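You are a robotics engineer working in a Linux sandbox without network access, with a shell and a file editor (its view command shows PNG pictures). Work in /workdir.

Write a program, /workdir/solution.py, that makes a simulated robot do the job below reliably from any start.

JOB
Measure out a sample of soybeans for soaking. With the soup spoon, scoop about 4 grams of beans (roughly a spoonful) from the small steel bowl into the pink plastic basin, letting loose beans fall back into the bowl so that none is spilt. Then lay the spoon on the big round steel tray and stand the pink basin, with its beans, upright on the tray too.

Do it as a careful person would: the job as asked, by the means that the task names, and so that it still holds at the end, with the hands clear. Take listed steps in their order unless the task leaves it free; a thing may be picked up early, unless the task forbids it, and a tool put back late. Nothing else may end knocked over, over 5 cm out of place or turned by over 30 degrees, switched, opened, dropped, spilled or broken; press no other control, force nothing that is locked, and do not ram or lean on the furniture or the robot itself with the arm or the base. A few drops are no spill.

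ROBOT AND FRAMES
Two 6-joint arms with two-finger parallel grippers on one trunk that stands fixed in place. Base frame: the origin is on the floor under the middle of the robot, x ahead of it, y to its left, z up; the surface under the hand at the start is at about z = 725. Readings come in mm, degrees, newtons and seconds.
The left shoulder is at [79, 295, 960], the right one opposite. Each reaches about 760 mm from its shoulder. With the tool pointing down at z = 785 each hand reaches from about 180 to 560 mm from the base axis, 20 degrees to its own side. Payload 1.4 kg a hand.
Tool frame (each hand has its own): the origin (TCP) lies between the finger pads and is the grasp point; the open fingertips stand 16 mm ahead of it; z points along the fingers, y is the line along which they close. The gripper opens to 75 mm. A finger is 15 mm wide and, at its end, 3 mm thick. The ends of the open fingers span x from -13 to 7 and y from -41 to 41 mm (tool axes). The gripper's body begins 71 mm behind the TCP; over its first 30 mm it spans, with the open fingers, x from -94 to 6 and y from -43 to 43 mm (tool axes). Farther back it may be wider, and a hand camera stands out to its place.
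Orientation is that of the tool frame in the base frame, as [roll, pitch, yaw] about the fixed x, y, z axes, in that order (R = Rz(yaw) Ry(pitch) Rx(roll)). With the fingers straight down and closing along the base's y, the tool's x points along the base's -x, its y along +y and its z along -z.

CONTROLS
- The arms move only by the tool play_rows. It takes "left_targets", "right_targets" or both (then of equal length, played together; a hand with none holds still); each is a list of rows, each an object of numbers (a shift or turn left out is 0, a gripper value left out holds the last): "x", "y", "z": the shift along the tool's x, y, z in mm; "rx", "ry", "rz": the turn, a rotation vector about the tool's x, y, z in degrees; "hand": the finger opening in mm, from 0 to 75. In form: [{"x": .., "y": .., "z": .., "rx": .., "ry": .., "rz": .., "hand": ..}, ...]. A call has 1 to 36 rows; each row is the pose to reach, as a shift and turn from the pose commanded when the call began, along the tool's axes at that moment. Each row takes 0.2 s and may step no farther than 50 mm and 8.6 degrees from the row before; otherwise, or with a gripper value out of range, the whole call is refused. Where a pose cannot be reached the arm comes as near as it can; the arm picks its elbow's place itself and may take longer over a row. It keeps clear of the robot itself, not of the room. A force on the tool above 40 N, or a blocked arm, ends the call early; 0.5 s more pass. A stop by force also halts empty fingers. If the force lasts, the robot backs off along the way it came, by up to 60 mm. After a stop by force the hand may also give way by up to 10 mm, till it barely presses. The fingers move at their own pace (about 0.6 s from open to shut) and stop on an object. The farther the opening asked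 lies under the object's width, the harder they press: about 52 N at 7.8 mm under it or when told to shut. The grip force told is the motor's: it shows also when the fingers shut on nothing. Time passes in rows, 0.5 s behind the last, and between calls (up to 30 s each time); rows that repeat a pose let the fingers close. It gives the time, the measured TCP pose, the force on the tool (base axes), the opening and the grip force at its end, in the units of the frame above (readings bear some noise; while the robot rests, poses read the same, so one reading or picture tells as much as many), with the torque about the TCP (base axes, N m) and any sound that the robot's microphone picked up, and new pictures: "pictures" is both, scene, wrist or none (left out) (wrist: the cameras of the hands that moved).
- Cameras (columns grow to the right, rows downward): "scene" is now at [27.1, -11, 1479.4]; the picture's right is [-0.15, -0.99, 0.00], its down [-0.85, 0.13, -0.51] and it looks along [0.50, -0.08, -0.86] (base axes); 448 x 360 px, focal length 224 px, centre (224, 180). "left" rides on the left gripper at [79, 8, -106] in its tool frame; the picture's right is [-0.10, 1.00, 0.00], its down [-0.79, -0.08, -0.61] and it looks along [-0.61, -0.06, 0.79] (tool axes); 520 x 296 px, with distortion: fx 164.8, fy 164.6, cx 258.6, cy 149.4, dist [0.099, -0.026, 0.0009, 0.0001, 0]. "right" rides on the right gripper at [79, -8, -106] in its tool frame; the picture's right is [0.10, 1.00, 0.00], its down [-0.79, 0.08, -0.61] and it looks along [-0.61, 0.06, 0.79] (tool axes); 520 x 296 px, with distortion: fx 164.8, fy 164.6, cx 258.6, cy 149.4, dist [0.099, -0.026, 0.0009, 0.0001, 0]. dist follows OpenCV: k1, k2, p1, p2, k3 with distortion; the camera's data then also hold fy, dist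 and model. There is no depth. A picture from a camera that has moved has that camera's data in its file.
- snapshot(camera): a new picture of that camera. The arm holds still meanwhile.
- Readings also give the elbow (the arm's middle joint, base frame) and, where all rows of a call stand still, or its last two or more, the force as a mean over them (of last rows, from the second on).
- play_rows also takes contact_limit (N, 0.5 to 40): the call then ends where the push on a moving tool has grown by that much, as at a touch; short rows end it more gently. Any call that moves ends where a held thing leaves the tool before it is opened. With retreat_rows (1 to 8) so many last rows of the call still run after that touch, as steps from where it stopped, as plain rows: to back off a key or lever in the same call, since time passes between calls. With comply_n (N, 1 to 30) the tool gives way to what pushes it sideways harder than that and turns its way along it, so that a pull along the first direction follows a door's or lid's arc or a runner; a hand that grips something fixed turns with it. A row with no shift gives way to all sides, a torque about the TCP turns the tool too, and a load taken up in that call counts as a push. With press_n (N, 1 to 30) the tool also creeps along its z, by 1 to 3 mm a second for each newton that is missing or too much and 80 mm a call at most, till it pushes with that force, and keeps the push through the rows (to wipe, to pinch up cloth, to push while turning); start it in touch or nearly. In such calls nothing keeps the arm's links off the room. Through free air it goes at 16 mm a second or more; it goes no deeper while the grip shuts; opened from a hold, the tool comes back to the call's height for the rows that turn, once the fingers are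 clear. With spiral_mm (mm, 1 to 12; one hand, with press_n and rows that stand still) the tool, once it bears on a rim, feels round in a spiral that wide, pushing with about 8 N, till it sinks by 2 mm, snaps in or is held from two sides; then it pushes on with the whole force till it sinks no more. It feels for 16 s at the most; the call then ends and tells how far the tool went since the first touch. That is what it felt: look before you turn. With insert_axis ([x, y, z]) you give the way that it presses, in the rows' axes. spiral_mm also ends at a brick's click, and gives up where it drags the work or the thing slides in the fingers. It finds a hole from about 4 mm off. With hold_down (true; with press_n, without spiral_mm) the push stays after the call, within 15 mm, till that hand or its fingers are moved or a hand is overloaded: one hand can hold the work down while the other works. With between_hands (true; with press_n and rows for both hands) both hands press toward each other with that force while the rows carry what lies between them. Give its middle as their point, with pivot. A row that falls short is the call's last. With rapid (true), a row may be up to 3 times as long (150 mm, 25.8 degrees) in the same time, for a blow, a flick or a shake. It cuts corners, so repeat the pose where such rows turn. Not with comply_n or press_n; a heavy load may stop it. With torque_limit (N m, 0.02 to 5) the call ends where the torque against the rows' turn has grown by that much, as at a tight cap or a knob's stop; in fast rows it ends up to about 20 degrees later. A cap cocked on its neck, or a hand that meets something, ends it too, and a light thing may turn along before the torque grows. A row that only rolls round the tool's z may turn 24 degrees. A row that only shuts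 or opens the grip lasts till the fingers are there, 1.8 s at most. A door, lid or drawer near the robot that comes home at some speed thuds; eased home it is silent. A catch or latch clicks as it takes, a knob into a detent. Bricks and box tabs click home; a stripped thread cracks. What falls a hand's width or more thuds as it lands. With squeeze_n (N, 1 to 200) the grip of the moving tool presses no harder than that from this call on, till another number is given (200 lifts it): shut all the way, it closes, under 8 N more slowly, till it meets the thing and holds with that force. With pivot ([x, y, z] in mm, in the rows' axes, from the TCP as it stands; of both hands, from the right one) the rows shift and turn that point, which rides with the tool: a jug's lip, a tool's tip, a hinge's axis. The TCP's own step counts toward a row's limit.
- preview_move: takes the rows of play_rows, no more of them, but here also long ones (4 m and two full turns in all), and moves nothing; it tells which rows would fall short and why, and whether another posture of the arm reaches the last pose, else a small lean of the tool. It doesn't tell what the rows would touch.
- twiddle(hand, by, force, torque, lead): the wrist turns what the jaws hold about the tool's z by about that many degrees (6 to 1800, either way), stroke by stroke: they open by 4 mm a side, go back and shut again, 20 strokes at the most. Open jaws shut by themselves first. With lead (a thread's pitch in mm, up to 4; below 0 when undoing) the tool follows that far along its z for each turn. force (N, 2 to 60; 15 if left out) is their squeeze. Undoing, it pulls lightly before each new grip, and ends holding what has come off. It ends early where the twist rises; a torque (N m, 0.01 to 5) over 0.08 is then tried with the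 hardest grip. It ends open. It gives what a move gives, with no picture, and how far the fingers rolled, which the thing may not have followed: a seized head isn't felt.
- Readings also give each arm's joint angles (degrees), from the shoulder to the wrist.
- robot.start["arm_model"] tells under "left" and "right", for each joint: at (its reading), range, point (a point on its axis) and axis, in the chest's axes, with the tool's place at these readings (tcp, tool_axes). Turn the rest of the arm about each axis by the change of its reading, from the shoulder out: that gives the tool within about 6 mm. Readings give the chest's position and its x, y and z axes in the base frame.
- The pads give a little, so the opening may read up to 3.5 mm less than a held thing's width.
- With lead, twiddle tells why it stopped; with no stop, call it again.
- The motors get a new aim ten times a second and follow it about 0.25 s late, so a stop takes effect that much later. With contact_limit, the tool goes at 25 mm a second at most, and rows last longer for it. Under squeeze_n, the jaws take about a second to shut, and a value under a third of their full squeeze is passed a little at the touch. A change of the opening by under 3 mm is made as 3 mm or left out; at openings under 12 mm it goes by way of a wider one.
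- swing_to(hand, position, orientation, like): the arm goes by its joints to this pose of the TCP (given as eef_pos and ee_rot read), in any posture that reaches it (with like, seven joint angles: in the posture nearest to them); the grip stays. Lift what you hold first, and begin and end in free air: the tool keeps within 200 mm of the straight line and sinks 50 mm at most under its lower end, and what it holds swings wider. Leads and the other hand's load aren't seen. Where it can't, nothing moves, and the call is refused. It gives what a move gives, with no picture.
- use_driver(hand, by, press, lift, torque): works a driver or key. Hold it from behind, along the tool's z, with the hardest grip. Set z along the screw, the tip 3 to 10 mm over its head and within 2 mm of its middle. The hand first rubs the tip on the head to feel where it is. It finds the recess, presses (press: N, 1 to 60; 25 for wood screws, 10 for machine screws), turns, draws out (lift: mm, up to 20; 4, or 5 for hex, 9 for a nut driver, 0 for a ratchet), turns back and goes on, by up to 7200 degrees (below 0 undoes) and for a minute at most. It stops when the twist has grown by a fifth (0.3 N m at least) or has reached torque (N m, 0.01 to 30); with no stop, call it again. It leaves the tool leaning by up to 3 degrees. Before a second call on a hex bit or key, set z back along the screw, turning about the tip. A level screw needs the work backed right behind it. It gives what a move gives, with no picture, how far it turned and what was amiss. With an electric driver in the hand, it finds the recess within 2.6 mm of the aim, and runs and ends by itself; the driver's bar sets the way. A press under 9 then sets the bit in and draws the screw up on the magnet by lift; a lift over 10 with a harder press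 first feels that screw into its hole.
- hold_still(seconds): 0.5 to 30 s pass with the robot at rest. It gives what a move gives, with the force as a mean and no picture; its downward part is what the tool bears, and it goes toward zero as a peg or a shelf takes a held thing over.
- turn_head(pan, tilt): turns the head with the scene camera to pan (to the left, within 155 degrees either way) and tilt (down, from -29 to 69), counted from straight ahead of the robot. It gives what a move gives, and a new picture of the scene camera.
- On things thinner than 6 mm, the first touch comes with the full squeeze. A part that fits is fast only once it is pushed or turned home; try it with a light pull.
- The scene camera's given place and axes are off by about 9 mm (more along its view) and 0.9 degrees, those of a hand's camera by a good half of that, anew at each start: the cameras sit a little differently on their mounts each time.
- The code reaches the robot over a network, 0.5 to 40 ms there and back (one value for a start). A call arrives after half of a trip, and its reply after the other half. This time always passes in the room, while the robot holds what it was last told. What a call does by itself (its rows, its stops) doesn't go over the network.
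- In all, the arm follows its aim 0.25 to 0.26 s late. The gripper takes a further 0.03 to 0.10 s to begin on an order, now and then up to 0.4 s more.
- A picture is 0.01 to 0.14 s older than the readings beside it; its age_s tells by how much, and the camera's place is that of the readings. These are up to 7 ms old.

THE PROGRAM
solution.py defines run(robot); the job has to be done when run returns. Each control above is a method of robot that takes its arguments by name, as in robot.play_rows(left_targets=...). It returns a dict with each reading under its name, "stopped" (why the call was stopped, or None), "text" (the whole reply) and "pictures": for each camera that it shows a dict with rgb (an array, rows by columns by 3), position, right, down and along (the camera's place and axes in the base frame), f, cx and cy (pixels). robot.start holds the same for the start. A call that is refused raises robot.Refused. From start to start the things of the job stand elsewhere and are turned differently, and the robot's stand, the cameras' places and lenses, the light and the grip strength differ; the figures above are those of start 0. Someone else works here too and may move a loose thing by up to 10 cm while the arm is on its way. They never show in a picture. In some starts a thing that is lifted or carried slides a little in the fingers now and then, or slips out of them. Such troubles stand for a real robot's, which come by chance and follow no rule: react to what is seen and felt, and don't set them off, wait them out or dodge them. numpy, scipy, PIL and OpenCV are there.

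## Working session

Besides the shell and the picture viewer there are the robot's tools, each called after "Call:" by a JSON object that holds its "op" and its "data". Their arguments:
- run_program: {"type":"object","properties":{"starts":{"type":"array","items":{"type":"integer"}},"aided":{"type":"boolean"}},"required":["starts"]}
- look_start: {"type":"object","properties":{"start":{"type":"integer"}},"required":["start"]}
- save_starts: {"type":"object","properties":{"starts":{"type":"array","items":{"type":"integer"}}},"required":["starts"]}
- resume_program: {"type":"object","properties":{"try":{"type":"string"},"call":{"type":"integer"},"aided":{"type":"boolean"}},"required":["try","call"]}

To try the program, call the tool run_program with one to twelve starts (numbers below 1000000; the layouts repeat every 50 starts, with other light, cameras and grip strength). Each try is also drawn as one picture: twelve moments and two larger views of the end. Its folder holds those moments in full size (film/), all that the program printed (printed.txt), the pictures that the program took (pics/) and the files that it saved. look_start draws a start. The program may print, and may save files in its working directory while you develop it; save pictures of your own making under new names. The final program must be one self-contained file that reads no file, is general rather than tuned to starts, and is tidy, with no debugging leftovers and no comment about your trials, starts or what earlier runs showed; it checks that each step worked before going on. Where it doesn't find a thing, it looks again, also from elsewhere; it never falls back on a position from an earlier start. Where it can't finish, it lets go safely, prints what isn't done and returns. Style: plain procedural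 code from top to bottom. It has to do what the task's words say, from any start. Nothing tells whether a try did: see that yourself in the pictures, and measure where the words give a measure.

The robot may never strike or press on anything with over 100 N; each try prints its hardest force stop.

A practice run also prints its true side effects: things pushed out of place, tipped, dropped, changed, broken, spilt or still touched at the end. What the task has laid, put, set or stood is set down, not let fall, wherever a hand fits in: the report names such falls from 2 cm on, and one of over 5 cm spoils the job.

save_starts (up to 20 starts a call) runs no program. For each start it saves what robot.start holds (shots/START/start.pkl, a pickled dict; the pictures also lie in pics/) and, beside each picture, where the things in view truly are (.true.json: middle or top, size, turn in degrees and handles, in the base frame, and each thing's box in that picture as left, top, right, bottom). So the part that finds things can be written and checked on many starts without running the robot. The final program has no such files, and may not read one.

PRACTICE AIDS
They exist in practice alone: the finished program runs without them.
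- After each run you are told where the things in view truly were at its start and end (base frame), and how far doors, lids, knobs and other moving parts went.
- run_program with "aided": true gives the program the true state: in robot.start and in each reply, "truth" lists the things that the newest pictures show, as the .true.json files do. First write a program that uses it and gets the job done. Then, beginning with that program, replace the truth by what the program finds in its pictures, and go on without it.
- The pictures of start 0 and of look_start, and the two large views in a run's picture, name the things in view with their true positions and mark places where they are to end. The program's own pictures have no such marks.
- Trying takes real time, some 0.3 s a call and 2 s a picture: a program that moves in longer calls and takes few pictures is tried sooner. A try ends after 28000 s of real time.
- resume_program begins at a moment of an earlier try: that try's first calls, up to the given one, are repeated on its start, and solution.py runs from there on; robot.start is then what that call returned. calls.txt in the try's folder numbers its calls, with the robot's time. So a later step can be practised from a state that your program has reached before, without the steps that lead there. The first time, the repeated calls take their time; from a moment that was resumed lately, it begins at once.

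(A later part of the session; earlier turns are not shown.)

```bash
cd /workdir; cat src/vision.py
```

```text
# ---------------------------------------------------------------- seeing

def rim_outline(name):
    """The edges of a round thing's rim, as pairs of points close together."""
    return np.concatenate([np.stack([ring(radius, HEIGHT[name], 72, phase=phase) for phase in (0, 0.01)], 1)
                           for radius in RADII[name]])


def spoon_outline(tail=-66.0):
    """The edges of the spoon from its tip to tail, as pairs of points close together."""
    handle = [[(x, y, 12), (x + 0.3, y, 12)] for x in np.arange(13, tail, -4.0) for y in (-5.5, 5.5)]
    dish = np.stack([dish_ring(0, 44, phase) for phase in (0, 0.01)], 1)
    return np.concatenate([dish[dish[:, 0, 0] > 16.5], np.reshape(handle, (-1, 2, 3))])


def project(view, points):
    """Pixel columns and rows of points; far outside the picture where the camera cannot see them."""
    local = (np.asarray(points) - view.position) @ view.axes
    flat = local[..., :2] / np.maximum(local[..., 2:], 1e-6)
    square = np.sum(flat ** 2, -1, keepdims=True)
    pixels = flat * (1 + view.bend[0] * square + view.bend[1] * square ** 2) * view.focal + view.middle
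    return np.where(square < 3.5, pixels, -1000).astype(np.float32)


def sample(image, pixels):
    rows = pixels.reshape(-1, pixels.shape[-2], 2)
    return cv2.remap(np.float32(image), rows, None, cv2.INTER_LINEAR).reshape(pixels.shape[:-1] + image.shape[2:])


def shape_mask(view, points, grow=0):
    """The pixels covered by the convex hull of points."""
    mask = np.zeros(view.lab.shape[:2], np.uint8)
    pixels = project(view, points)
    pixels = pixels[pixels[:, 0] > -1000]
    if len(pixels) > 2:
        cv2.fillConvexPoly(mask, cv2.convexHull(np.round(pixels).astype(np.int32)), 1)
    return cv2.dilate(mask, np.ones((2 * grow + 1, 2 * grow + 1))) > 0


def edge_field(lab, blur):
    """Edge directions as doubled-angle vectors, of length near 1 at any clear edge."""
    smooth = cv2.GaussianBlur(lab * np.float32([1, 1.5, 1.5]), (0, 0), blur)
    down, right = np.gradient(smooth, axis=(0, 1))
    power = np.sum(right ** 2 + down ** 2, -1)
    field = np.stack([np.sum(right ** 2 - down ** 2, -1), np.sum(2 * right * down, -1)], -1)
    return field / (power + 10 * np.percentile(power[power > 0], 30) + 0.5)[..., None]


def make_view(shot, tool=None):
    """A picture with its camera; for the hand's camera the fingers' pixels are marked as not free."""
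    view = SimpleNamespace(
        position=np.array(shot["position"]), axes=np.array([shot["right"], shot["down"], shot["along"]]).T,
        focal=np.array([shot["f"], shot.get("fy", shot["f"])]), middle=np.array([shot["cx"], shot["cy"]]),
        bend=shot.get("dist", [0, 0]), rgb=shot["rgb"].astype(np.float32) / 255, tool=tool)
    view.lab = cv2.cvtColor(view.rgb, cv2.COLOR_RGB2Lab)
    view.edges = edge_field(view.lab, 0.8)
    view.free = np.zeros(view.lab.shape[:2], bool)
    view.free[2:-2, 2:-2] = True
    if tool is not None:
        points = hand_points(read_opening() + 1)
        points = points[(points[:, 0] < 10) & (points[:, 2] > -90)]
        for part in (points[:, 1] > 0, points[:, 1] < 0, points[:, 2] < -50):
            view.free &= ~shape_mask(view, apply(tool, points[part]), 6)
    return view


def look(camera):
    shot = now.robot.snapshot(camera=camera)["pictures"][camera]
    return make_view(shot, read_tool() if camera == "left" else None)


def top_view(view, free, near, reach, z, size):
    """The picture as seen from above on the level z, around near or over all the table: places, colours, visibility."""
    low, high = ((120, -480), (820, 540)) if near is None else (near[:2] - reach, near[:2] + reach)
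    x, y = np.meshgrid(np.arange(low[0], high[0], size), np.arange(low[1], high[1], size))
    cells = np.stack([x, y, np.full(x.shape, z)], -1)
    pixels = project(view, cells)
    return cells, sample(view.lab, pixels), sample(free, pixels) > 0.99


def outline_map(field, outline, size):
    """How well the outline, set at each cell of a top view, runs along edges."""
    reach = int(np.abs(outline[:, 0, :2]).max() / size) + 2
    kernel = np.zeros((2 * reach + 1, 2 * reach + 1, 2), np.float32)
    angle = 2 * np.radians(bearing((outline[:, 1] - outline[:, 0]).T))
    column, row = np.round(outline[:, 0, :2] / size).astype(int).T + reach
    np.add.at(kernel, (row, column), -np.c_[np.cos(angle), np.sin(angle)] / len(outline))
    return sum(cv2.filter2D(field[..., k], -1, kernel[..., k], borderType=cv2.BORDER_CONSTANT) for k in (0, 1))


def outline_match(view, free, outlines):
    """For outlines in the room: how well their visible parts run along edges, and the share that is visible."""
    pixels = project(view, outlines)
    along = pixels[..., 1, :] - pixels[..., 0, :]
    angle = 2 * np.arctan2(along[..., 1], along[..., 0])
    field, seen = sample(view.edges, pixels[..., 0, :]), sample(free, pixels[..., 0, :])
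    match = -seen * (field[..., 0] * np.cos(angle) + field[..., 1] * np.sin(angle))
    return match.sum(-1) / (seen.sum(-1) + 0.1 * seen.shape[-1]), seen.mean(-1)


def fit_outline(view, free, outline, start, spread, slack):
    """Shifts and turns an outline from the pose start till it matches the picture best.

    Spread and slack hold three shifts and three turns in the outline's own axes: how far to search, and how far
    to stray at a small cost. Gives the pose, the match and the share of the outline that is visible.
    """
    generator = np.random.default_rng(0)
    best = np.zeros((12, 6))
    for scale in np.geomspace(1, 0.04, 10):
        trials = np.concatenate([best, np.repeat(best, 30, 0) + generator.normal(size=(360, 6)) * spread * scale])
        turns = start[:3, :3] @ Rotation.from_rotvec(trials[:, 3:], degrees=True).as_matrix()
        shifts = apply(start, trials[:, :3])
        points = outline.reshape(-1, 3) @ turns.transpose(0, 2, 1) + shifts[:, None]
        match, seen = outline_match(view, free, points.reshape(len(trials), -1, 2, 3))
        order = np.argsort(0.01 * np.sum((trials / slack) ** 2, 1) - match)
        best = trials[order[:12]]
    return pose(shifts[order[0]], turns[order[0]]), match[order[0]], seen[order[0]]


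def find_round(view, name, near=None):
    """The middle of a round thing's foot, or None. It is sought on the whole table or around near."""
    radius, size, outline = RADII[name][0], 2.5, rim_outline(name)
    cells, lab, seen = top_view(view, view.free, near, radius + 120, TABLE + HEIGHT[name], size)
    if seen.sum() < 200:
        return None
    brightest = np.percentile(view.lab[view.free][:, 0], 70)
    light, red, yellow = np.moveaxis(lab, -1, 0)
    colour = {"basin": (red > 18) & (yellow < red),
              "bowl": (yellow > 0.3 * light + 3) & (yellow > 1.5 * red) & (light < 0.85 * brightest),
              "tray": light > 22}[name]
    span = np.linspace(-1, 1, int(1.3 * radius / size))
    inside = np.hypot(span, span[:, None]) < 1
    coloured, visible = (cv2.filter2D(np.float32(part), -1, inside / inside.sum()) for part in (colour & seen, seen))
    field = cv2.GaussianBlur(edge_field(lab, 1.0) * seen[..., None], (0, 0), 1.2)
    score = outline_map(field, outline, size) * np.minimum(2 * coloured / (visible + 0.1), 1)
    guesses, depth = [], 0 if view.tool is None else 7
    if near is not None:
        score[flat_distance(cells, near) > 130] = 0
        guesses.append(upright(near, 0, (TABLE + near[2]) / 2))
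    guesses.append(upright(cells.reshape(-1, 3)[np.argmax(score)], 0))
    fits = [fit_outline(view, view.free, outline, guess, [8, 8, depth, 0, 0, 0], [100, 100, 10, 1, 1, 1])
            for guess in guesses]
    place, match, share = max(fits, key=lambda fit: fit[1])
    dbg("   round", name, place[:3, 3], f"{score.max():.2f} {match:.2f} {share:.2f}"); now.debug = (score.max(), match, share)
    return place[:3, 3] if score.max() > 0.1 and match > 0.4 and share > 0.35 else None


def fit_spoon(view, free, guess, slack):
    """Fits the lying spoon's outline on several levels, as the hand's camera may be higher or lower than it reads."""
    levels, depth = ((0,), 0) if view.tool is None else ((0, 14, 26, -12), 3)
    sight, fits = guess[:3, 3] - view.position, []
    for level in levels:
        start = pose(guess[:3, 3] + sight * level / sight[2], guess[:3, :3])
        place, match, share = fit_outline(view, free, spoon_outline(), start, [5, 3, depth, 0, 0, 4], slack)
        fits.append((place, match - 0.002 * abs(level), share))
    return max(fits, key=lambda fit: fit[1])


def glitter(view, free, place):
    """The spread of lightness in the dish of a spoon at this pose; steel is full of lights and darks."""
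    dish = view.lab[shape_mask(view, apply(place, dish_ring(-3))) & free]
    return dish[:, 0].std() if len(dish) > 15 else 0


def find_spoon(view, near=None):
    """The pose of the spoon where it lies, or None. It is sought on the whole table or around near."""
    free, outline = view.free.copy(), spoon_outline()
    size = 2.5 if view.tool is None else 2.0
    for name in {"bowl", "basin"} & set(now.places):
        free &= ~shape_mask(view, skin(name) + now.places[name], 1)
    cells, lab, seen = top_view(view, free, near, 190, TABLE + 12, size)
    if seen.sum() < 200:
        return None
    field = cv2.GaussianBlur(edge_field(lab, 0.8) * seen[..., None], (0, 0), 1.0)
    in_dish = outline[:, 0, 0] > 15
    guesses = []
    for heading in range(0, 360, 10):
        dish, handle = (outline_map(field, outline[part] @ rz(heading).T, size) for part in (in_dish, ~in_dish))
        score = np.maximum(dish, 0) * (np.maximum(handle, 0) + 0.1)
        guesses.append((score.max(), upright(cells.reshape(-1, 3)[np.argmax(score)], heading)))
    best, best_quality = None, 0.35
    for _, guess in sorted(guesses, key=lambda guess: -guess[0])[:3]:
        place, match, share = fit_spoon(view, free, guess, [100, 100, 6, 1, 1, 100])
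        # The ground about a spoon's dish is plain.
        pixels = project(view, apply(place, np.delete(dish_ring(12, 60), range(22, 39), 0)))
        around = sample(view.lab, pixels)[sample(free, pixels) > 0.99]
        if match > 0.45 and share > 0.55 and len(around) > 15:
            ground = np.median(around, 0)
            quality = match - 0.7 * np.percentile(np.linalg.norm(around - ground, axis=1), 80) / ground[0]
            if quality > best_quality and glitter(view, free, place) > 0.12 * ground[0]:
                best, best_quality = place, quality
    dbg("   spoon", None if best is None else np.r_[best[:3, 3], bearing(best[:3, 0])], f"{best_quality:.2f}"); now.debug = (best_quality,)
    return None if best is None else upright(best[:3, 3], bearing(best[:3, 0]))


def confirm_spoon(view, dish_will_do=False):
    """The lying spoon's pose fitted from the known one, even where its dish is hidden; None if it lies elsewhere."""
    fits = [fit_spoon(view, view.free, now.spoon @ upright([0, shift], 0, 0), [15, 15, 5, 1, 1, 8])
            for shift in (-8, 0, 8)]
    place, match, share = max(fits, key=lambda fit: fit[1])
    dbg("   confirm", np.r_[place[:3, 3], bearing(place[:3, 0])], f"{match:.2f} {share:.2f}"); now.debug = (match, share)
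    by_dish = dish_will_do and glitter(view, view.free, place) > 0.18 * np.median(view.lab[view.free][:, 0])
    return upright(place[:3, 3], bearing(place[:3, 0])) if match > (0.3 if by_dish else 0.42) and share > 0.2 else None


def fit_grip(view, grip):
    """The tool's pose in the frame of what it holds, fitted from a guess, and how well that matches the picture."""
    hinge = pose(hinge_of(grip), np.eye(3))
    if now.held == "spoon":
        outline, spread, slack = spoon_outline(hinge[0, 3]), [7, 2, 2, 0, 5, 1.5], [15, 5, 3, 1, 10, 2]
    else:
        outline, spread, slack = rim_outline("basin"), [3, 3, 4, 4, 4, 3], [5, 5, 6, 8, 6, 5]
    start = view.tool @ np.linalg.inv(grip) @ hinge
    place, match, share = fit_outline(view, view.free, outline - hinge[:3, 3], start, spread, slack)
    dbg("   grip", (np.linalg.inv(start) @ place)[:3, 3], Rotation.from_matrix(start[:3, :3].T @ place[:3, :3]).as_rotvec(degrees=True), f"{match:.2f} {share:.2f}"); now.debug = (match, share)
    return hinge @ np.linalg.inv(place) @ view.tool, match if share > 0.35 else 0


def find_grip(view):
    """The tool's pose in the frame of what it holds, which may have slid or swung; None if nothing is there."""
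    if now.held == "spoon" and now.grip[0, 0] < -0.9:
        # Held the other way round, the spoon lies behind the fingers, and only their opening tells of it.
        return now.grip if read_opening() > 6 else None
    if now.held == "spoon":
        least, swings = 0.33, [(pitch, 0) for pitch in (-15, 15, 30, 45, 60, 75)]
    else:
        least, swings = 0.53, [(pitch, roll) for pitch in (-20, -10, 0, 10) for roll in (-12, 0, 12)]
    fits = [fit_grip(view, now.grip)]
    if fits[0][1] < least + 0.12:
        fits += [fit_grip(view, swung(now.grip, *swing)) for swing in swings]
    grip, match = max(fits, key=lambda fit: fit[1])
    return grip if match > least else None


def beans_in_spoon(view):
    """The number of beans in the held spoon, by the area of its dish that is yellower than the grey fingers."""
    size = 0.5
    x, y = np.meshgrid(np.arange(34, 68, size), np.arange(-20, 20, size))
    cells = np.stack([x, y, np.full(x.shape, 11)], -1)
    colours = sample(view.rgb, project(view, apply(view.tool @ np.linalg.inv(now.grip), cells)))
    fingers = view.rgb[shape_mask(view, apply(view.tool, [(0, side, z) for side in (-20, 20) for z in (-35, -70)]))]
    fingers = fingers[fingers[:, 1] < np.percentile(fingers[:, 1], 70)].mean(0)
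    yellow = [np.log((rgb[..., 0] + rgb[..., 1] + 0.02) / (2 * rgb[..., 2] + 0.02))
              for rgb in (cv2.GaussianBlur(colours, (0, 0), 0.8), fingers)]
    share = np.clip((yellow[0] - yellow[1] - 0.23) / 0.12, 0, 1)
    return share[np.hypot((x - 41.5) / 26, y / 19.8) < 0.97].sum() * size ** 2 / BEAN_AREA


def beans_in_basin(view):
    """The number of beans in the basin, by the area that they cover; None where part of its floor is hidden."""
    centre, size = now.places["basin"], 0.7
    cells, _, seen = top_view(view, view.free, centre, 62, centre[2] + 6, size)
    floor = flat_distance(cells, centre) < BASIN_FLOOR + 7
    if seen[floor].mean() < 0.97:
        return None
    red, green, blue = np.moveaxis(sample(view.rgb, project(view, cells)), -1, 0)
    yellow = (green - blue) / (red + 0.02)
    share = (yellow - np.median(yellow[floor])) / 0.45
    beans = ndimage.binary_dilation(ndimage.gaussian_filter(share, 1.5) > 0.35, iterations=4) & floor & seen
    return share[beans].sum() * size ** 2 / BEAN_AREA


def inspect(names=("tray", "bowl", "basin")):
    """Looks with the hand's camera and notes the grip and the named things nearby. Gives the view and those found."""
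    view, found = look("left"), []
    if now.held:
        grip = find_grip(view)
        if grip is None:
            raise Interrupted(f"the {now.held} is not seen in the hand")
        now.grip, change = grip, turn_between(grip, now.grip)
        if now.held == "spoon" and change > 22:
            raise Interrupted("the spoon has swung in the fingers")
        parts = [skin("basin")]
        if now.held == "spoon":
            parts = [dish_ring(3), [(x, y, 12) for x in (20, -67) for y in (-9, 9)]]
        for part in parts:
            view.free &= ~shape_mask(view, apply(view.tool @ np.linalg.inv(grip), part), 1)
    for name in names:
        if name != now.held and flat_distance(now.places[name], view.position) < 235:
            centre = find_round(view, name, now.places[name])
            if centre is not None:
                now.places[name] = centre
                found.append(name)
    return view, found
```

```bash
cd /workdir; sed -n 1,330p src/main.py
```

```text
# ---------------------------------------------------------------- finding the things

def parking_pose():
    return pose([250, 480, 960], downward(215, 10))


def park():
    """Takes both arms out of the head camera's way."""
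    for hand, tool in (("right", pose([230, -450, 1000], downward(150))), ("left", parking_pose())):
        now.reading = now.robot.swing_to(
            hand=hand, position=tool[:3, 3].tolist(), like=list(now.reading[f"{hand}_joint angles"]),
            orientation=Rotation.from_matrix(tool[:3, :3]).as_euler("xyz", degrees=True).tolist())
    now.command = now.aim = parking_pose()


def viewing_pose(point, *rotations):
    """A tool pose from which the hand's camera sees the ground about a point, or None.

    It has one of the given rotations if the arm can do that, else the one with the steepest view.
    """
    point = np.array([point[0], point[1], TABLE + 10])
    others = [downward(outward(point) + turn, tilt, lean) for turn in range(70, 291, 20)
              for tilt in (30, 15, 0, -20, -40) for lean in (0, -15, 15, -30, 30)]
    for rotation in list(rotations) + sorted(others, key=lambda rotation: (rotation @ ([10, 0, 135] - CAMERA))[2]):
        for distance in (135, 165):
            tool = pose(point - rotation @ [10, 0, distance], rotation)
            if room([tool], 34) > 25:
                return tool
    return None


def search_views():
    """One picture of the table after another: from the head, turned this way and that, then from the hand."""
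    tag("survey")
    for head in (None, (15, 58), (-15, 66), (0, 60)):
        travel(parking_pose())
        if head:
            now.robot.turn_head(pan=head[0], tilt=head[1])
        yield look("scene")
    grid = [SHOULDER + distance * toward(heading) for heading in (-50, -20, 10) for distance in (500, 330)]
    for spot in [now.places["tray"]] + grid if "tray" in now.places else grid:
        tool = viewing_pose(spot)
        if tool is not None:
            travel(tool)
            yield look("left")


def survey():
    """Finds the tray, the bowl and the basin. A place known from nearer by stands unless the thing has moved."""
    missing = ["tray", "bowl", "basin"]
    for view in search_views():
        for name in list(missing):
            centre = find_round(view, name)
            if centre is not None:
                missing.remove(name)
                if name not in now.places or flat_distance(centre, now.places[name]) > 55:
                    now.places[name] = centre
        if not missing:
            return
    raise Failed("cannot find the " + " and the ".join(missing))


def approach(name, go):
    """Calls go(), which takes the hand to a round thing, till the thing is seen where it was expected."""
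    for _ in range(4):
        expected = now.places[name]
        go()
        tag("at " + name)
        view, found = inspect([name])
        if name not in found:
            raise Interrupted(f"the {name} is not seen")
        if flat_distance(now.places[name], expected) < 35:
            return view
    raise Interrupted(f"the {name} does not stay in place")


# ---------------------------------------------------------------- the spoon

def handle_grip(along, side, tilt):
    """The tool's pose on the spoon's handle, with the fingertips down on the ground."""
    rotation = downward(side, tilt)
    return pose([along, 0, -(hand_points(11) @ rotation.T)[:, 2].min()], rotation)


def grasp_room(spoon, grip):
    return room([raised(spoon @ grip, height) for height in (-10, 30, 80)], 34, ["table"])


def scooping_grip():
    return handle_grip(-25, 0, 30)


def choose_grip(spoon):
    """The scooping grip where there is room for it, else the grip with the most room."""
    if grasp_room(spoon, scooping_grip()) > 12:
        return scooping_grip()
    grips = [handle_grip(along, side, tilt)
             for tilt in (0, 10, -10, 20, -20) for along in (-10, -30) for side in (0, 180)]
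    turned = [spoon @ upright([0, 0], turn, 0) for turn in (-4, 4)]
    return max(grips, key=lambda grip: min(30, *(grasp_room(place, grip) for place in turned)))


def sight_spoon():
    """Looks for the lying spoon from above its supposed place and tells whether it is seen thereabouts."""
    for _ in range(4):
        expected = now.spoon[:3, 3]
        tool = viewing_pose(expected, (now.spoon @ choose_grip(now.spoon))[:3, :3])
        if tool is None:
            break
        tag("hover")
        travel(tool, opening=34)
        view = inspect()[0]
        spoon = find_spoon(view, expected)
        now.spoon = confirm_spoon(view, dish_will_do=True) if spoon is None else spoon
        if now.spoon is None:
            break
        if flat_distance(now.spoon[:3, 3], expected) < 40:
            return True
    now.spoon = None
    return False


def locate_spoon():
    """Sees the lying spoon from above: at its last known place, or else wherever a search shows it."""
    if now.spoon is not None and sight_spoon():
        return
    for view in search_views():
        now.spoon = find_spoon(view)
        if now.spoon is not None and sight_spoon():
            return
    raise Failed("cannot find the spoon")


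def pick_spoon():
    """One try at picking the spoon up. It leaves the hand empty if the spoon lies otherwise than thought."""
    locate_spoon()
    grip = choose_grip(now.spoon)
    dbg("GRIP", grip[:3, 3], bearing(grip[:3, 0]), grasp_room(now.spoon, grip))
    if grasp_room(now.spoon, grip) < 0:
        raise Interrupted("there is no room to take the spoon")
    tag("near")
    travel(raised(now.spoon @ grip, 80))
    glide([raised(now.spoon @ grip, 24)])
    spoon = confirm_spoon(inspect()[0])
    if spoon is None or grasp_room(spoon, grip) < min(grasp_room(now.spoon, grip), 10) - 8:
        rise(70)
        return
    now.spoon = spoon
    tag("grasp")
    touch_down(spoon @ grip)
    if not 7 < set_fingers(0) < 15:
        set_fingers(34)
        rise(90)
        return
    now.held, now.grip, now.spoon = "spoon", grip, None
    rise(90)
    tag("lifted")
    inspect()


def laying_grip():
    """The grip on the held spoon, less the part of a swing that the ground undoes as the spoon is laid down."""
    tilt = bearing([-now.grip[2, 2], now.grip[0, 2]])
    return swung(now.grip, min(33 - tilt, 0))


def put_spoon(spot):
    """Lays the spoon down at a pose and lets go."""
    tag("lay")
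    travel(raised(spot @ laying_grip(), 80))
    touch_down(spot @ laying_grip())
    now.spoon = spot
    let_go(30)
    rise(80)


def turning_spot():
    """A free place among the things where the held spoon can be laid down and then taken with the scooping grip."""
    here = now.aim @ np.linalg.inv(now.grip)
    nearest = now.places["tray"][0] - 150
    leftmost = max(now.places["basin"][1] + 80, here[1, 3] + 40)
    spots = [upright((x, y), heading) for x in range(240, 620, 25) for y in range(0, 440, 25)
             for heading in range(0, 360, 15)]
    spots.sort(key=lambda spot: flat_distance(spot[:3, 3], here[:3, 3]) + 0.3 * turn_between(spot, here))
    shape, laying, scooping = skin("spoon"), laying_grip(), scooping_grip()
    for margin in (30, 16):
        for spot in spots:
            points = apply(spot, shape)
            if (points[:, 0].min() > nearest and points[:, 1].max() < leftmost
                    and clearance(points, ["table"]) > margin and grasp_room(spot, laying) > margin - 6
                    and all(grasp_room(spot @ upright([0, 0], turn, 0), scooping) > margin for turn in (-12, 12))):
                return spot
    raise Interrupted("there is no free place to turn the spoon")


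def take_spoon():
    """Gets the spoon into the scooping grip, laying it down and taking it anew where it cannot be taken so."""
    for _ in range(14):
        if not now.held:
            pick_spoon()
        elif turn_between(now.grip, scooping_grip()) < 18 and -52 < now.grip[0, 3] < -8:
            return
        else:
            put_spoon(turning_spot())
            dbg("SPOT", now.spoon[:3, 3], bearing(now.spoon[:3, 0]))
    raise Failed("the spoon cannot be taken for scooping")


# ---------------------------------------------------------------- the beans

def spoon_over(centre, turn, lean, ahead, height, pitch):
    """The tool's pose with the spoon's tip ahead of and above centre, its heading turned from straight outward."""
    heading = outward(centre) + turn
    rotation = rz(heading) @ rx(lean) @ ry(pitch)
    return pose(centre + [0, 0, height] + ahead * toward(heading) - rotation @ TIP, rotation) @ now.grip


def scooping_stroke(depth):
    """Tool poses from above the bowl through the beans at a depth and up again, leant as little as the reach allows."""
    stroke = [(35, 85, 15), (-22, 56, 55), (-10, 38 - depth, 55), (16, 36 - depth, 46), (29, 40 - depth, 33),
              (31, 57 - depth, 25), (24, 66, 22)]
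    centre = now.places["bowl"]
    for lean in range(0, -45, -5):
        for turn in range(64, 150, 3):
            if all(room([spoon_over(centre + shift * toward(outward(centre)), turn + spare, lean, *step)
                         for step in stroke], 11, ["bowl"]) > 10 for shift, spare in ((10, -3), (10, 3), (-10, -3))):
                dbg("STROKE", turn, lean, depth)
                return [spoon_over(centre, turn, lean, *step) for step in stroke]
    raise Interrupted("the bowl is out of reach")


def tipping_way(name):
    """The smoothest way from above the bowl or the basin to tip the spoon over its middle, as steeply as the arm can.

    Gives rows of pitch, turn, lean and the six joint angles.
    """
    routes, costs = [[]], np.zeros(1)
    for pitch in range(20, 121, 10):
        ahead = np.interp(pitch, (20, 55), (30, 0))
        height = HEIGHT[name] + np.interp(pitch, (20, 55, 90, 120), (32, -2, -2, 10))
        longer = []
        for turn in range(60, 181, 5):
            for lean in range(0, -45, -10):
                tool = spoon_over(now.places[name], turn, lean, ahead, height, pitch)
                if room([tool], 11) > 9:
                    row = np.array([pitch, turn, lean, *joints_for(tool)])
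                    steps = np.array([np.sum((route[-1] - row)[3:] ** 2) if route else 3 * lean ** 2
                                      for route in routes])
                    best = np.argmin(costs + steps)
                    if pitch == 20 or steps[best] < 40 ** 2:
                        longer.append((costs[best] + steps[best] + lean ** 2, routes[best] + [row]))
        if not longer:
            break
        costs, routes = np.array([cost for cost, _ in longer]), [route for _, route in longer]
    way = np.array(routes[np.argmin(costs)])
    dbg("WAY", name, way[:, :3].astype(int).tolist() if len(way) else None)
    if len(way) < 8:
        raise Interrupted(f"the spoon cannot be tipped over the {name}")
    return way


def carry_to(tool):
    """Moves the spoon gently, without tipping it."""
    glide([tool], step=16, turn=4)


def hold_over(name):
    """Takes the spoon to above the bowl or the basin and gives the number of beans in it."""
    view = approach(name, lambda: carry_to(tool_at(tipping_way(name)[0, 3:])))
    dbg("LOAD", name, f"{beans_in_spoon(view):.1f}")
    return beans_in_spoon(view)


def tip(name):
    """Tips the spoon over the bowl or the basin below it, waits for the beans to fall and comes back above the rim."""
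    stops = list(tipping_way(name)[:, 3:])
    tag("tip")
    follow(joint_way([read_joints()] + stops, 25, 5.5) + stops[-1:] * 2)
    now.loaded = False
    follow(joint_way(stops[::-1]))
    dbg("TIP", name)


def scoop(depth):
    """Takes a spoonful and leans it over the bowl, farther than on the way to the basin, so loose beans fall back."""
    carrying_lean = tipping_way("basin")[0, 2]
    approach("bowl", lambda: travel(scooping_stroke(depth)[0]))
    stroke = scooping_stroke(depth)
    pitch, turn, lean = tipping_way("bowl")[2, :3]
    tag("scoop")
    now.loaded = True
    glide(stroke[1:2])
    glide(stroke[2:], step=7, turn=3.5)
    for sideways in (min(lean, carrying_lean) - 10, lean):
        tool = spoon_over(now.places["bowl"], turn, sideways, 13, HEIGHT["bowl"] + 13, pitch)
        if room([tool], 11) > 5:
            glide([tool], step=12)
            return


def unload():
    """Tips loose beans in the held spoon back into the bowl."""
    if now.loaded:
        now.loaded = False
        hold_over("bowl")
        tip("bowl")


def counting_pose(side_first):
    """A tool pose beside the basin from which the hand's camera sees all its floor past the spoon."""
    centre = now.places["basin"]
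    here = outward(centre)
    options = []
    for turn in range(50, 181, 5):
        for lean in (0, -10, -20):
            for side in (-1, 1):
                rotation = rz(here + turn) @ rx(lean) @ ry(20)
                spoon = pose(centre - rotation @ [45, 100 * side, -80], rotation)
                tool = spoon @ now.grip
                slant = flat_distance(apply(tool, CAMERA), centre)
                if slant < 150 and room([tool], 11) > 12 and clearance(apply(spoon, skin("spoon"))) > 12:
                    cost = turn_between(tool, now.aim) - lean + max(0, slant - 115) + 100 * (side != side_first)
                    options.append((cost, tool))
    if not options:
        raise Interrupted("the basin's floor cannot be seen")
    return min(options, key=lambda option: option[0])[1]


def count_beans():
    """Notes the number of beans in the basin and gives the number that are still in the spoon."""
```

```bash
cd /workdir; sed -n 330,660p src/main.py; cat src/devtail.py; cat dev/vt.py; cat dev/build.sh; cat dev/final.py
```

```text
    """Notes the number of beans in the basin and gives the number that are still in the spoon."""
    for side in (-1, -1, 1):
        view = approach("basin", lambda: carry_to(counting_pose(side)))
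        count = beans_in_basin(view)
        dbg("COUNT", count, f"{beans_in_spoon(view):.1f}")
        if count is not None:
            now.count = count
            return beans_in_spoon(view)
    raise Interrupted("the basin's floor is hidden")


def measure_out():
    """Spoons beans into the basin till the count is right. A spoonful that would be too much goes back into the bowl.

    Beans cling to the spoon after a deep scoop, so it takes a few at a time and suits its depth to the last yield.
    """
    take_spoon()
    travel(counting_pose(-1))
    clinging, depth = count_beans(), 0.0
    for attempt in range(20):
        missing = BEANS_WANTED - now.count
        under, over = (0.9, 1.5) if attempt < 13 else (1.9, 2.2)
        if missing < under:
            break
        take_spoon()
        scoop(depth)
        load = hold_over("bowl")
        taken = load - clinging
        depth = np.clip(depth + np.clip(min(missing, 3.5) - taken, -4, 3), -12, 15)
        if taken > 0.6 and load - clinging / 2 < missing + over:
            hold_over("basin")
            tip("basin")
            clinging = count_beans()
        elif taken > 0.6:
            tip("bowl")
            clinging = hold_over("bowl")
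        else:
            now.loaded, clinging = False, min(load, clinging)
    dbg("FINAL", now.count)


# ---------------------------------------------------------------- the tray

def basin_spots(spoon):
    """The best places on the tray for the basin beside a spoon at this pose, and the most room that it has there."""
    tray = now.places["tray"]
    spots = tray + np.concatenate([ring(radius, 0, 18) for radius in (0, 20, 40, 60, 75)])
    off_centre, fingers = flat_distance(spots, tray), spots - 75 * toward(outward(tray))
    gaps = [flat_distance(points[:, None], apply(spoon, skin("spoon"))).min(1) for points in (spots, fingers)]
    rooms = np.minimum.reduce([gaps[0] - BASIN_FLOOR - 10, gaps[1] - 15, 100 - off_centre,
                               135 - flat_distance(fingers, tray), 680 - flat_distance(spots, SHOULDER)])
    best = [k for k in np.argsort(0.05 * off_centre - np.minimum(rooms, 35)) if rooms[k] >= min(rooms.max(), 14)]
    return spots[best], rooms.max()


def spoon_spot():
    """A pose for the held spoon on the tray, with the most room for the hand, the spoon and the basin."""
    tray, grip, best, best_room = now.places["tray"], laying_grip(), None, -10
    for lean in (0, -10, -20):
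        for centre in tray + np.concatenate([ring(radius, 0, 18) for radius in (50, 70, 90)]):
            for turn in range(60, 301, 12):
                spot = pose([*centre[:2], TRAY_FLOOR], rz(outward(centre) + turn) @ rx(lean))
                least = min(25 + 0.6 * lean, grasp_room(spot, grip) + 5)
                if least > best_room:
                    least = min(least, clearance(apply(spot, skin("spoon")), ["table"]), basin_spots(spot)[1])
                if least > best_room:
                    best, best_room = spot, least
    dbg("TRAYSPOT", None if best is None else np.r_[best[:3, 3] - tray, bearing(best[:3, 0])], best_room)
    if best is None:
        raise Interrupted("the tray is out of reach")
    return best


def spoon_on_tray():
    return now.spoon is not None and flat_distance(apply(now.spoon, skin("spoon")), now.places["tray"]).max() < 165


def lay_spoon():
    """Lays the spoon on the tray."""
    for _ in range(8):
        if spoon_on_tray():
            return
        if now.held:
            approach("tray", lambda: travel(raised(spoon_spot() @ laying_grip(), 80)))
            put_spoon(spoon_spot())
            locate_spoon()
        else:
            pick_spoon()
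    raise Failed("the spoon does not stay on the tray")


def wall_grip(side, tilt):
    """The tool's pose astride the basin's wall where it crosses the basin's x axis."""
    height = HEIGHT["basin"] - 17
    return pose([BASIN_FLOOR - 3 + height * np.tan(np.radians(BASIN_SLOPE)), 0, height],
                downward(90 * side, tilt, side * BASIN_SLOPE))


def sag():
    """How much lower the loaded hand may be than it reads, judged by the height at which its camera saw the basin."""
    return max(now.places["basin"][2] - TABLE, 0) + 7


def basin_route(start, grip, height, margin):
    """Poses of the basin at a height from start to above a free place on the tray, around the bowl; or None."""
    first, near = outward(start[:3, 3]), flat_distance(start[:3, 3], SHOULDER)
    others = ["table", "tray", "basin"]
    for goal in basin_spots(now.spoon)[0]:
        turn, farther = outward(goal) - first, flat_distance(goal, SHOULDER) - near
        end = upright(goal, bearing(start[:3, 0]) + turn) @ grip
        if room([raised(end, -4), along_fingers(end, -45), along_fingers(end, -85)], 34, others) < margin:
            continue
        for swerve in sorted(range(-260, 261, 20), key=abs):
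            route = []
            for part in np.linspace(0, 1, 25):
                distance = near + part * farther + swerve * min(1, 5 * part, 5 - 5 * part)
                route.append(upright(SHOULDER + distance * toward(first + part * turn),
                                     bearing(start[:3, 0]) + part * turn, TABLE + height))
            if (clearance([apply(place, skin("basin")) for place in route[2:]], others) > margin + 10
                    and room([place @ grip for place in route], 20, others) > margin
                    and reachable([raised(place, sag()) @ grip for place in route])):
                return [raised(place, sag()) for place in route]
    return None


def plan_basin():
    """The basin's pose with its x axis toward the place to pinch, and the grip, for which there is room all the way."""
    centre = now.places["basin"]
    options = [(turn, side, tilt) for turn in range(-90, 91, 15) for side in (1, -1) for tilt in (0, 15, -15)]
    options.sort(key=lambda option: abs(option[0]) + 3 * abs(option[2]))
    for height, margin, count in ((47, 20, 14), (97, 20, 40), (97, 6, len(options))):
        for turn, side, tilt in options[:count]:
            start, grip = upright(centre, outward(centre) + 180 + turn, centre[2]), wall_grip(side, tilt)
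            tools = [along_fingers(start @ grip, distance) for distance in (8, -45, -80)]
            if room(tools, 44, ["table", "basin"]) > margin and basin_route(start, grip, height, 12):
                dbg("PINCH", turn, side, tilt, margin)
                return start, grip
    raise Interrupted("there is no room to take the basin")


def pick_basin():
    """One try at lifting the basin by its wall. It leaves the hand empty if the basin is not where it was thought."""
    approach("basin", lambda: travel(along_fingers(np.matmul(*plan_basin()), -80), opening=44))
    start, grip = plan_basin()
    travel(along_fingers(start @ grip, -80))
    tag("near basin")
    glide([along_fingers(start @ grip, -46)])
    stayed = "basin" in inspect()[1] and flat_distance(now.places["basin"], start[:3, 3]) < 35
    start[:3, 3] = now.places["basin"]
    way = [along_fingers(start @ grip, distance) for distance in (-66, 0)]
    glide([along_fingers(now.aim, -20)])
    if not stayed or room(way, 44, ["table", "basin"]) < 0:
        return
    tag("pinch")
    glide(way, step=10)
    set_fingers(0)
    now.held, now.grip = "basin", grip
    glide([raised(now.aim, 45)], step=8)
    tag("basin lifted")
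    inspect()


def under_basin():
    """An upright pose at the level of the held basin's lowest point, and the tool's pose in it."""
    basin = now.aim @ np.linalg.inv(now.grip)
    place = upright(basin[:3, 3], bearing(basin[:3, 0]), apply(basin, skin("basin"))[:, 2].min())
    return place, np.linalg.inv(place) @ now.aim


def carry_basin():
    """Takes the held basin to above its place on the tray, looking on the way how it hangs in the fingers."""
    ways = ((47, 12), (47, 6), (97, 12), (97, 0))
    route = next(filter(None, (basin_route(*under_basin(), *way) for way in ways)), None)
    if route is None:
        put_basin(under_basin()[0][:3, 3])
        return
    dbg("ROUTE", [p[:3, 3].round().tolist() for p in route[::6]])
    on_tray = route[-1][:3, 3] - now.places["tray"]
    for part in np.array_split(route, 3):
        tag("carry")
        glide([place @ under_basin()[1] for place in part], step=22)
        inspect()
    put_basin(now.places["tray"] + on_tray)


def put_basin(centre):
    """Stands the held basin down at a place under the hand, level if the arm can, and draws the fingers out."""
    place, grip = under_basin()
    spot = upright(centre, bearing(place[:3, 0]), TRAY_FLOOR)
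    if room([raised(spot @ now.grip, height) for height in (35, -10)], 20, ["table", "tray"]) > 4:
        grip = now.grip
    tag("stand")
    glide([raised(spot @ grip, sag() + 35)], step=10)
    touch_down(raised(spot @ grip, sag()))
    now.places["basin"] = spot[:3, 3]
    let_go(34)
    glide([along_fingers(now.aim, -50), along_fingers(now.aim, -85)], step=12)
    tag("stood")
    inspect()


def basin_on_tray():
    return now.held != "basin" and flat_distance(now.places["basin"], now.places["tray"]) < 105


def stand_basin():
    """Carries the basin to the tray and stands it beside the spoon."""
    for _ in range(10):
        if basin_on_tray():
            return
        if now.held:
            carry_basin()
        else:
            pick_basin()
    raise Failed("the basin does not get onto the tray")


def recount():
    """Counts the beans in the basin once more with the empty hand, where its camera gets a clear view."""
    tool = viewing_pose(now.places["basin"])
    if tool is not None:
        tag("recount")
        travel(tool, opening=60)
        view, found = inspect(["basin"])
        count = beans_in_basin(view) if found else None
        dbg("RECOUNT", count, now.count)
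        if count is not None:
            now.count = count


def check_tray():
    """Sees that the spoon and the filled basin are on the tray, puts back what is not and takes the hand away."""
    for _ in range(3):
        if not now.held:
            locate_spoon()
        lay_spoon()
        stand_basin()
        recount()
        survey()
        if basin_on_tray():
            return
    raise Failed("the basin does not stay on the tray")


# ---------------------------------------------------------------- the job

def begin(robot):
    now.robot, now.reading = robot, robot.start
    now.command = now.aim = read_tool()  # the tool's pose as commanded and as wanted
    now.places = {}  # the middle of each round thing's foot
    now.spoon = None  # the spoon's pose where it lies
    now.held = now.grip = None  # the name of what is held and the tool's pose in that thing's frame
    now.loaded = False  # whether there are loose beans in the spoon
    now.count = 0  # the number of beans in the basin


def recover(reason):
    """Gets the hand clear after an interruption, finds out what it still holds and looks for the rest."""
    dbg("RECOVER", reason)
    tag("recover")
    if now.held and ("left the tool" in reason or (now.held == "spoon" and read_opening() < 7)):
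        let_go(34)
    if now.held == "basin" and find_grip(look("left")) is None:
        let_go(34)
    if now.held == "spoon" and "not seen in the hand" in reason:
        now.grip = swung(scooping_grip(), 45)
    if now.held != "basin":
        rise(max(TABLE + 130 - now.aim[2, 3], 30))
        unload()
        survey()


def give_up():
    """Sets down what the hand holds and takes the hand away."""
    for attempt in range(3):
        try:
            if now.held and attempt == 2:
                touch_down(raised(now.aim, TABLE + 45 - now.aim[2, 3]))
                let_go(34)
            elif now.held == "spoon":
                unload()
                put_spoon(turning_spot())
            elif now.held == "basin":
                put_basin(under_basin()[0][:3, 3])
            rise(60)
            return
        except (Interrupted, now.robot.Refused) as reason:
            print(f"While letting go: {reason}.")
    let_go(34)


def run(robot):
    begin(robot)
    steps = [("finding the things", survey), ("measuring out the beans", measure_out),
             ("laying the spoon on the tray", lay_spoon), ("standing the basin on the tray", stand_basin),
             ("checking the tray", check_tray)]
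    trouble, interruptions = None, 0
    try:
        park()
        while steps:
            try:
                if trouble:
                    recover(trouble)
                    trouble = None
                steps[0][1]()
                steps.pop(0)
            except (Interrupted, robot.Refused) as reason:
                trouble, interruptions = str(reason), interruptions + 1
                if interruptions > 12:
                    raise Failed(trouble)
    except (Failed, robot.Refused) as reason:
        give_up()
        print(f"Not done: {', '.join(what for what, _ in steps)} ({reason}).")
        return
    verdict = "Done" if abs(now.count - BEANS_WANTED) < 2.1 else "Not done, the amount is off"
    print(f"{verdict}: the basin holds about {now.count * BEAN_MASS:.1f} g and stands on the tray with the spoon.")


import pickle, builtins
np.set_printoptions(precision=1, suppress=True, linewidth=170)
_LOG = []; _DBG = open("dbg.txt", "w"); _TAG = [""]
def dbg(*a): builtins.print(*a, file=_DBG, flush=True)
def tag(t): _TAG[0] = t
class _Proxy:
    def __init__(s, r): s.r = r; s.start = r.start; s.Refused = r.Refused; _LOG.append(("start", None, r.start)); s.truth = {t["name"]: t for t in r.start.get("truth", [])}
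    def __getattr__(s, name):
        def call(**k):
            r = getattr(s.r, name)(**k); _LOG.append((_TAG[0], dict(getattr(now, "places", {})), r))
            s.truth.update({t["name"]: t for t in r.get("truth", [])})
            dbg(f"[{len(_LOG)-1}] {name} {_TAG[0]} t={r.get('time_s')} p={r.get('left_eef_pos')} F={r.get('left_wrist_force')} w={r.get('left_grip_width')}" + (f" STOP {r['stopped']}" if r.get("stopped") else ""))
            if r.get("stopped") or "short" in r.get("text", "") or "sound" in r.get("text", "") or "heard" in r.get("text", ""): dbg("   TEXT", [l for l in r["text"].split("\n") if not l.startswith(("left_", "right_", "chest", "head", "time_s", "left joints"))])
            return r
        return call
_run = run
def run(robot):
    try: _run(_Proxy(robot))
    except Exception:
        import traceback; dbg(traceback.format_exc()); raise
    finally: pickle.dump(_LOG, open("log.pkl", "wb"))
import pickle,json,glob,sys,time
exec(open('src/core.py').read()); 
exec(open('src/vision.py').read())
np.set_printoptions(precision=1, suppress=True, linewidth=170)
def dbg(*a): pass
NAMES=dict(bowl="steel bowl", basin="plastic basin", tray="round tray")
def shots(s):
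    st=pickle.load(open(f'shots/{s}/start.pkl','rb')); T={}
    for c in ('scene','left','right'):
        for t in json.load(open(f'shots/{s}/pics/000_{c}.true.json'))['things']: T[t['name']]=t
    return st,T
def logged(run,tags=None):
    L=pickle.load(open(run+'/log.pkl','rb')); T={}
    for i,(tag,_,r) in enumerate(L):
        T.update({t['name']:t for t in r.get('truth',[])})
        if 'left_eef_pos' in r: now.reading=r
        if i and 'left' in r.get('pictures',{}) and (tags is None or tag in tags):
            yield i,tag,make_view(r['pictures']['left'],read_tool()),dict(T)
def draw(view,outs,label=''):
    im=(view.rgb[...,::-1]*255).astype(np.uint8).copy(); im[~view.free]=im[~view.free]//2+np.uint8([60,0,0]); im=cv2.resize(im,None,fx=2,fy=2,interpolation=cv2.INTER_CUBIC)
    for o in outs:
        for u,v in project(view,o[:,0] if o.ndim==3 else o): cv2.circle(im,(int(2*u+1),int(2*v+1)),1,(0,255,0),-1)
    cv2.putText(im,label,(3,15),0,.5,(0,255,255),1); return im
def sheet(ims,cols,out='dev/m0.png',sc=1):
    ims=list(ims); ims+=[ims[0]*0]*(-len(ims)%cols); cv2.imwrite(out,cv2.resize(np.vstack([np.hstack(ims[i:i+cols]) for i in range(0,len(ims),cols)]),None,fx=sc,fy=sc,interpolation=cv2.INTER_AREA))

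def places(T): now.places={k:np.array([*T[n]['centre'][:2],725.]) for k,n in NAMES.items()}
def scene(run):
    L=pickle.load(open(run+'/log.pkl','rb')); T={}
    for _,_,r in L: T.update({t['name']:t for t in r.get('truth',[])})
    return make_view([r for _,_,r in L[1:] if 'scene' in r.get('pictures',{})][0]['pictures']['scene']),T
def f2(x): return ' '.join(f'{a:.2f}' for a in x)
def serr(P,T):
    s=T['soup spoon']; h=s['yaw']-90
    return '--' if P is None else str(np.r_[rz(-h)@(P[:3,3]-[*s['centre'][:2],s['centre'][2]-6]),wrap(bearing(P[:3,0])-h)])
cd /workdir; cat src/core.py src/vision.py src/main.py $1 src/devtail.py > solution.py
import re,sys
text=''.join(open(f'/workdir/src/{n}.py').read().rstrip('\n')+'\n\n\n' for n in('core','vision','main'))
lines=[l for l in text.split('\n') if not re.match(r'\s*(dbg|tag)\(',l)]
text=re.sub(r'\n{4,}','\n\n\n','\n'.join(lines)).rstrip('\n')+'\n'
compile(text,'solution','exec')
assert not re.search(r'\b(dbg|tag|debug|truth|open)\(|now\.debug|truth',text)
for i,l in enumerate(text.split('\n'),1):
    if len(l)>120: print('long',i,len(l),l.strip()[:60])
open(sys.argv[1],'w').write(text)
```

```bash
cd /workdir; ls runs/033_start1017 runs/033_start1017/pics | head -80; cat runs/033_start1017/printed.txt; cat $(ls runs/033_start1017/pics/*left.json | tail -1)
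```

```text
runs/033_start1017:
calls.txt
film
film.png
pics
printed.txt
solution.py

runs/033_start1017/pics:
000_left.json
000_left.png
000_right.json
000_right.png
000_scene.json
000_scene.png
004_scene.json
004_scene.png
006_scene.json
006_scene.png
008_left.json
008_left.png
012_left.json
012_left.png
020_left.json
020_left.png
024_left.json
024_left.png
026_left.json
026_left.png
029_left.json
029_left.png
035_left.json
035_left.png
038_left.json
038_left.png
044_left.json
044_left.png
047_left.json
047_left.png
053_left.json
053_left.png
056_left.json
056_left.png
062_left.json
062_left.png
064_left.json
064_left.png
071_left.json
071_left.png
074_left.json
074_left.png
080_left.json
080_left.png
082_left.json
082_left.png
089_left.json
089_left.png
091_left.json
091_left.png
096_left.json
096_left.png
099_left.json
099_left.png
105_left.json
105_left.png
107_left.json
107_left.png
112_left.json
112_left.png
115_left.json
115_left.png
121_left.json
121_left.png
123_left.json
123_left.png
128_left.json
128_left.png
130_left.json
130_left.png
136_left.json
Done: the basin holds about 4.5 g and stands on the tray with the spoon.
{"position": [375.5, -163.3, 979.8], "right": [0.1061, -0.9663, 0.2342], "down": [-0.9338, -0.0159, 0.3573], "along": [-0.3416, -0.2567, -0.9041], "f": 164.8, "cx": 258.6, "cy": 149.4, "fy": 164.6, "dist": [0.099, -0.026, 0.0009, 0.0001, 0], "model": "radial", "age_s": 0.028}
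```

```bash
cd /workdir; cat > dev/fin2.py <<'EOF'
# per run (clean build): crop of the last hand pictures around the pink basin
import sys,glob,json,cv2,numpy as np
ims=[]
for run in sys.argv[1:]:
    fs=sorted(glob.glob(run+'/pics/*_left.png'))
    for f in fs[::-1][:1]:
        im=cv2.imread(f); lab=cv2.cvtColor(im.astype(np.float32)/255,cv2.COLOR_BGR2Lab)
        m=((lab[...,1]>18)&(lab[...,2]<lab[...,1])).astype(np.uint8)
        n,l,st,c=cv2.connectedComponentsWithStats(cv2.morphologyEx(m,cv2.MORPH_CLOSE,np.ones((7,7))))
        if n<2: crop=im
        else:
            k=1+np.argmax(st[1:,4]); x,y,w,h=st[k,:4]; cx,cy=x+w//2,y+h//2; r=int(max(w,h)*0.45)
            crop=cv2.getRectSubPix(im,(2*r,2*r),(float(cx),float(cy)))
        crop=cv2.resize(crop,(380,380),interpolation=cv2.INTER_CUBIC)
        p=open(run+'/printed.txt').read()
        import re
        g=re.search(r'about ([\d.]+) g',p)
        cv2.putText(crop,f"{run.split('start')[1]} {g.group(1) if g else '-'}g",(3,16),0,.6,(255,255,0),2); ims.append(crop)
ims+=[ims[0]*0]*(-len(ims)%4)
cv2.imwrite('dev/m0.png',np.vstack([np.hstack(ims[i:i+4]) for i in range(0,len(ims),4)]))
EOF
python3 dev/fin2.py runs/033_*
```

```text
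(no output)
```

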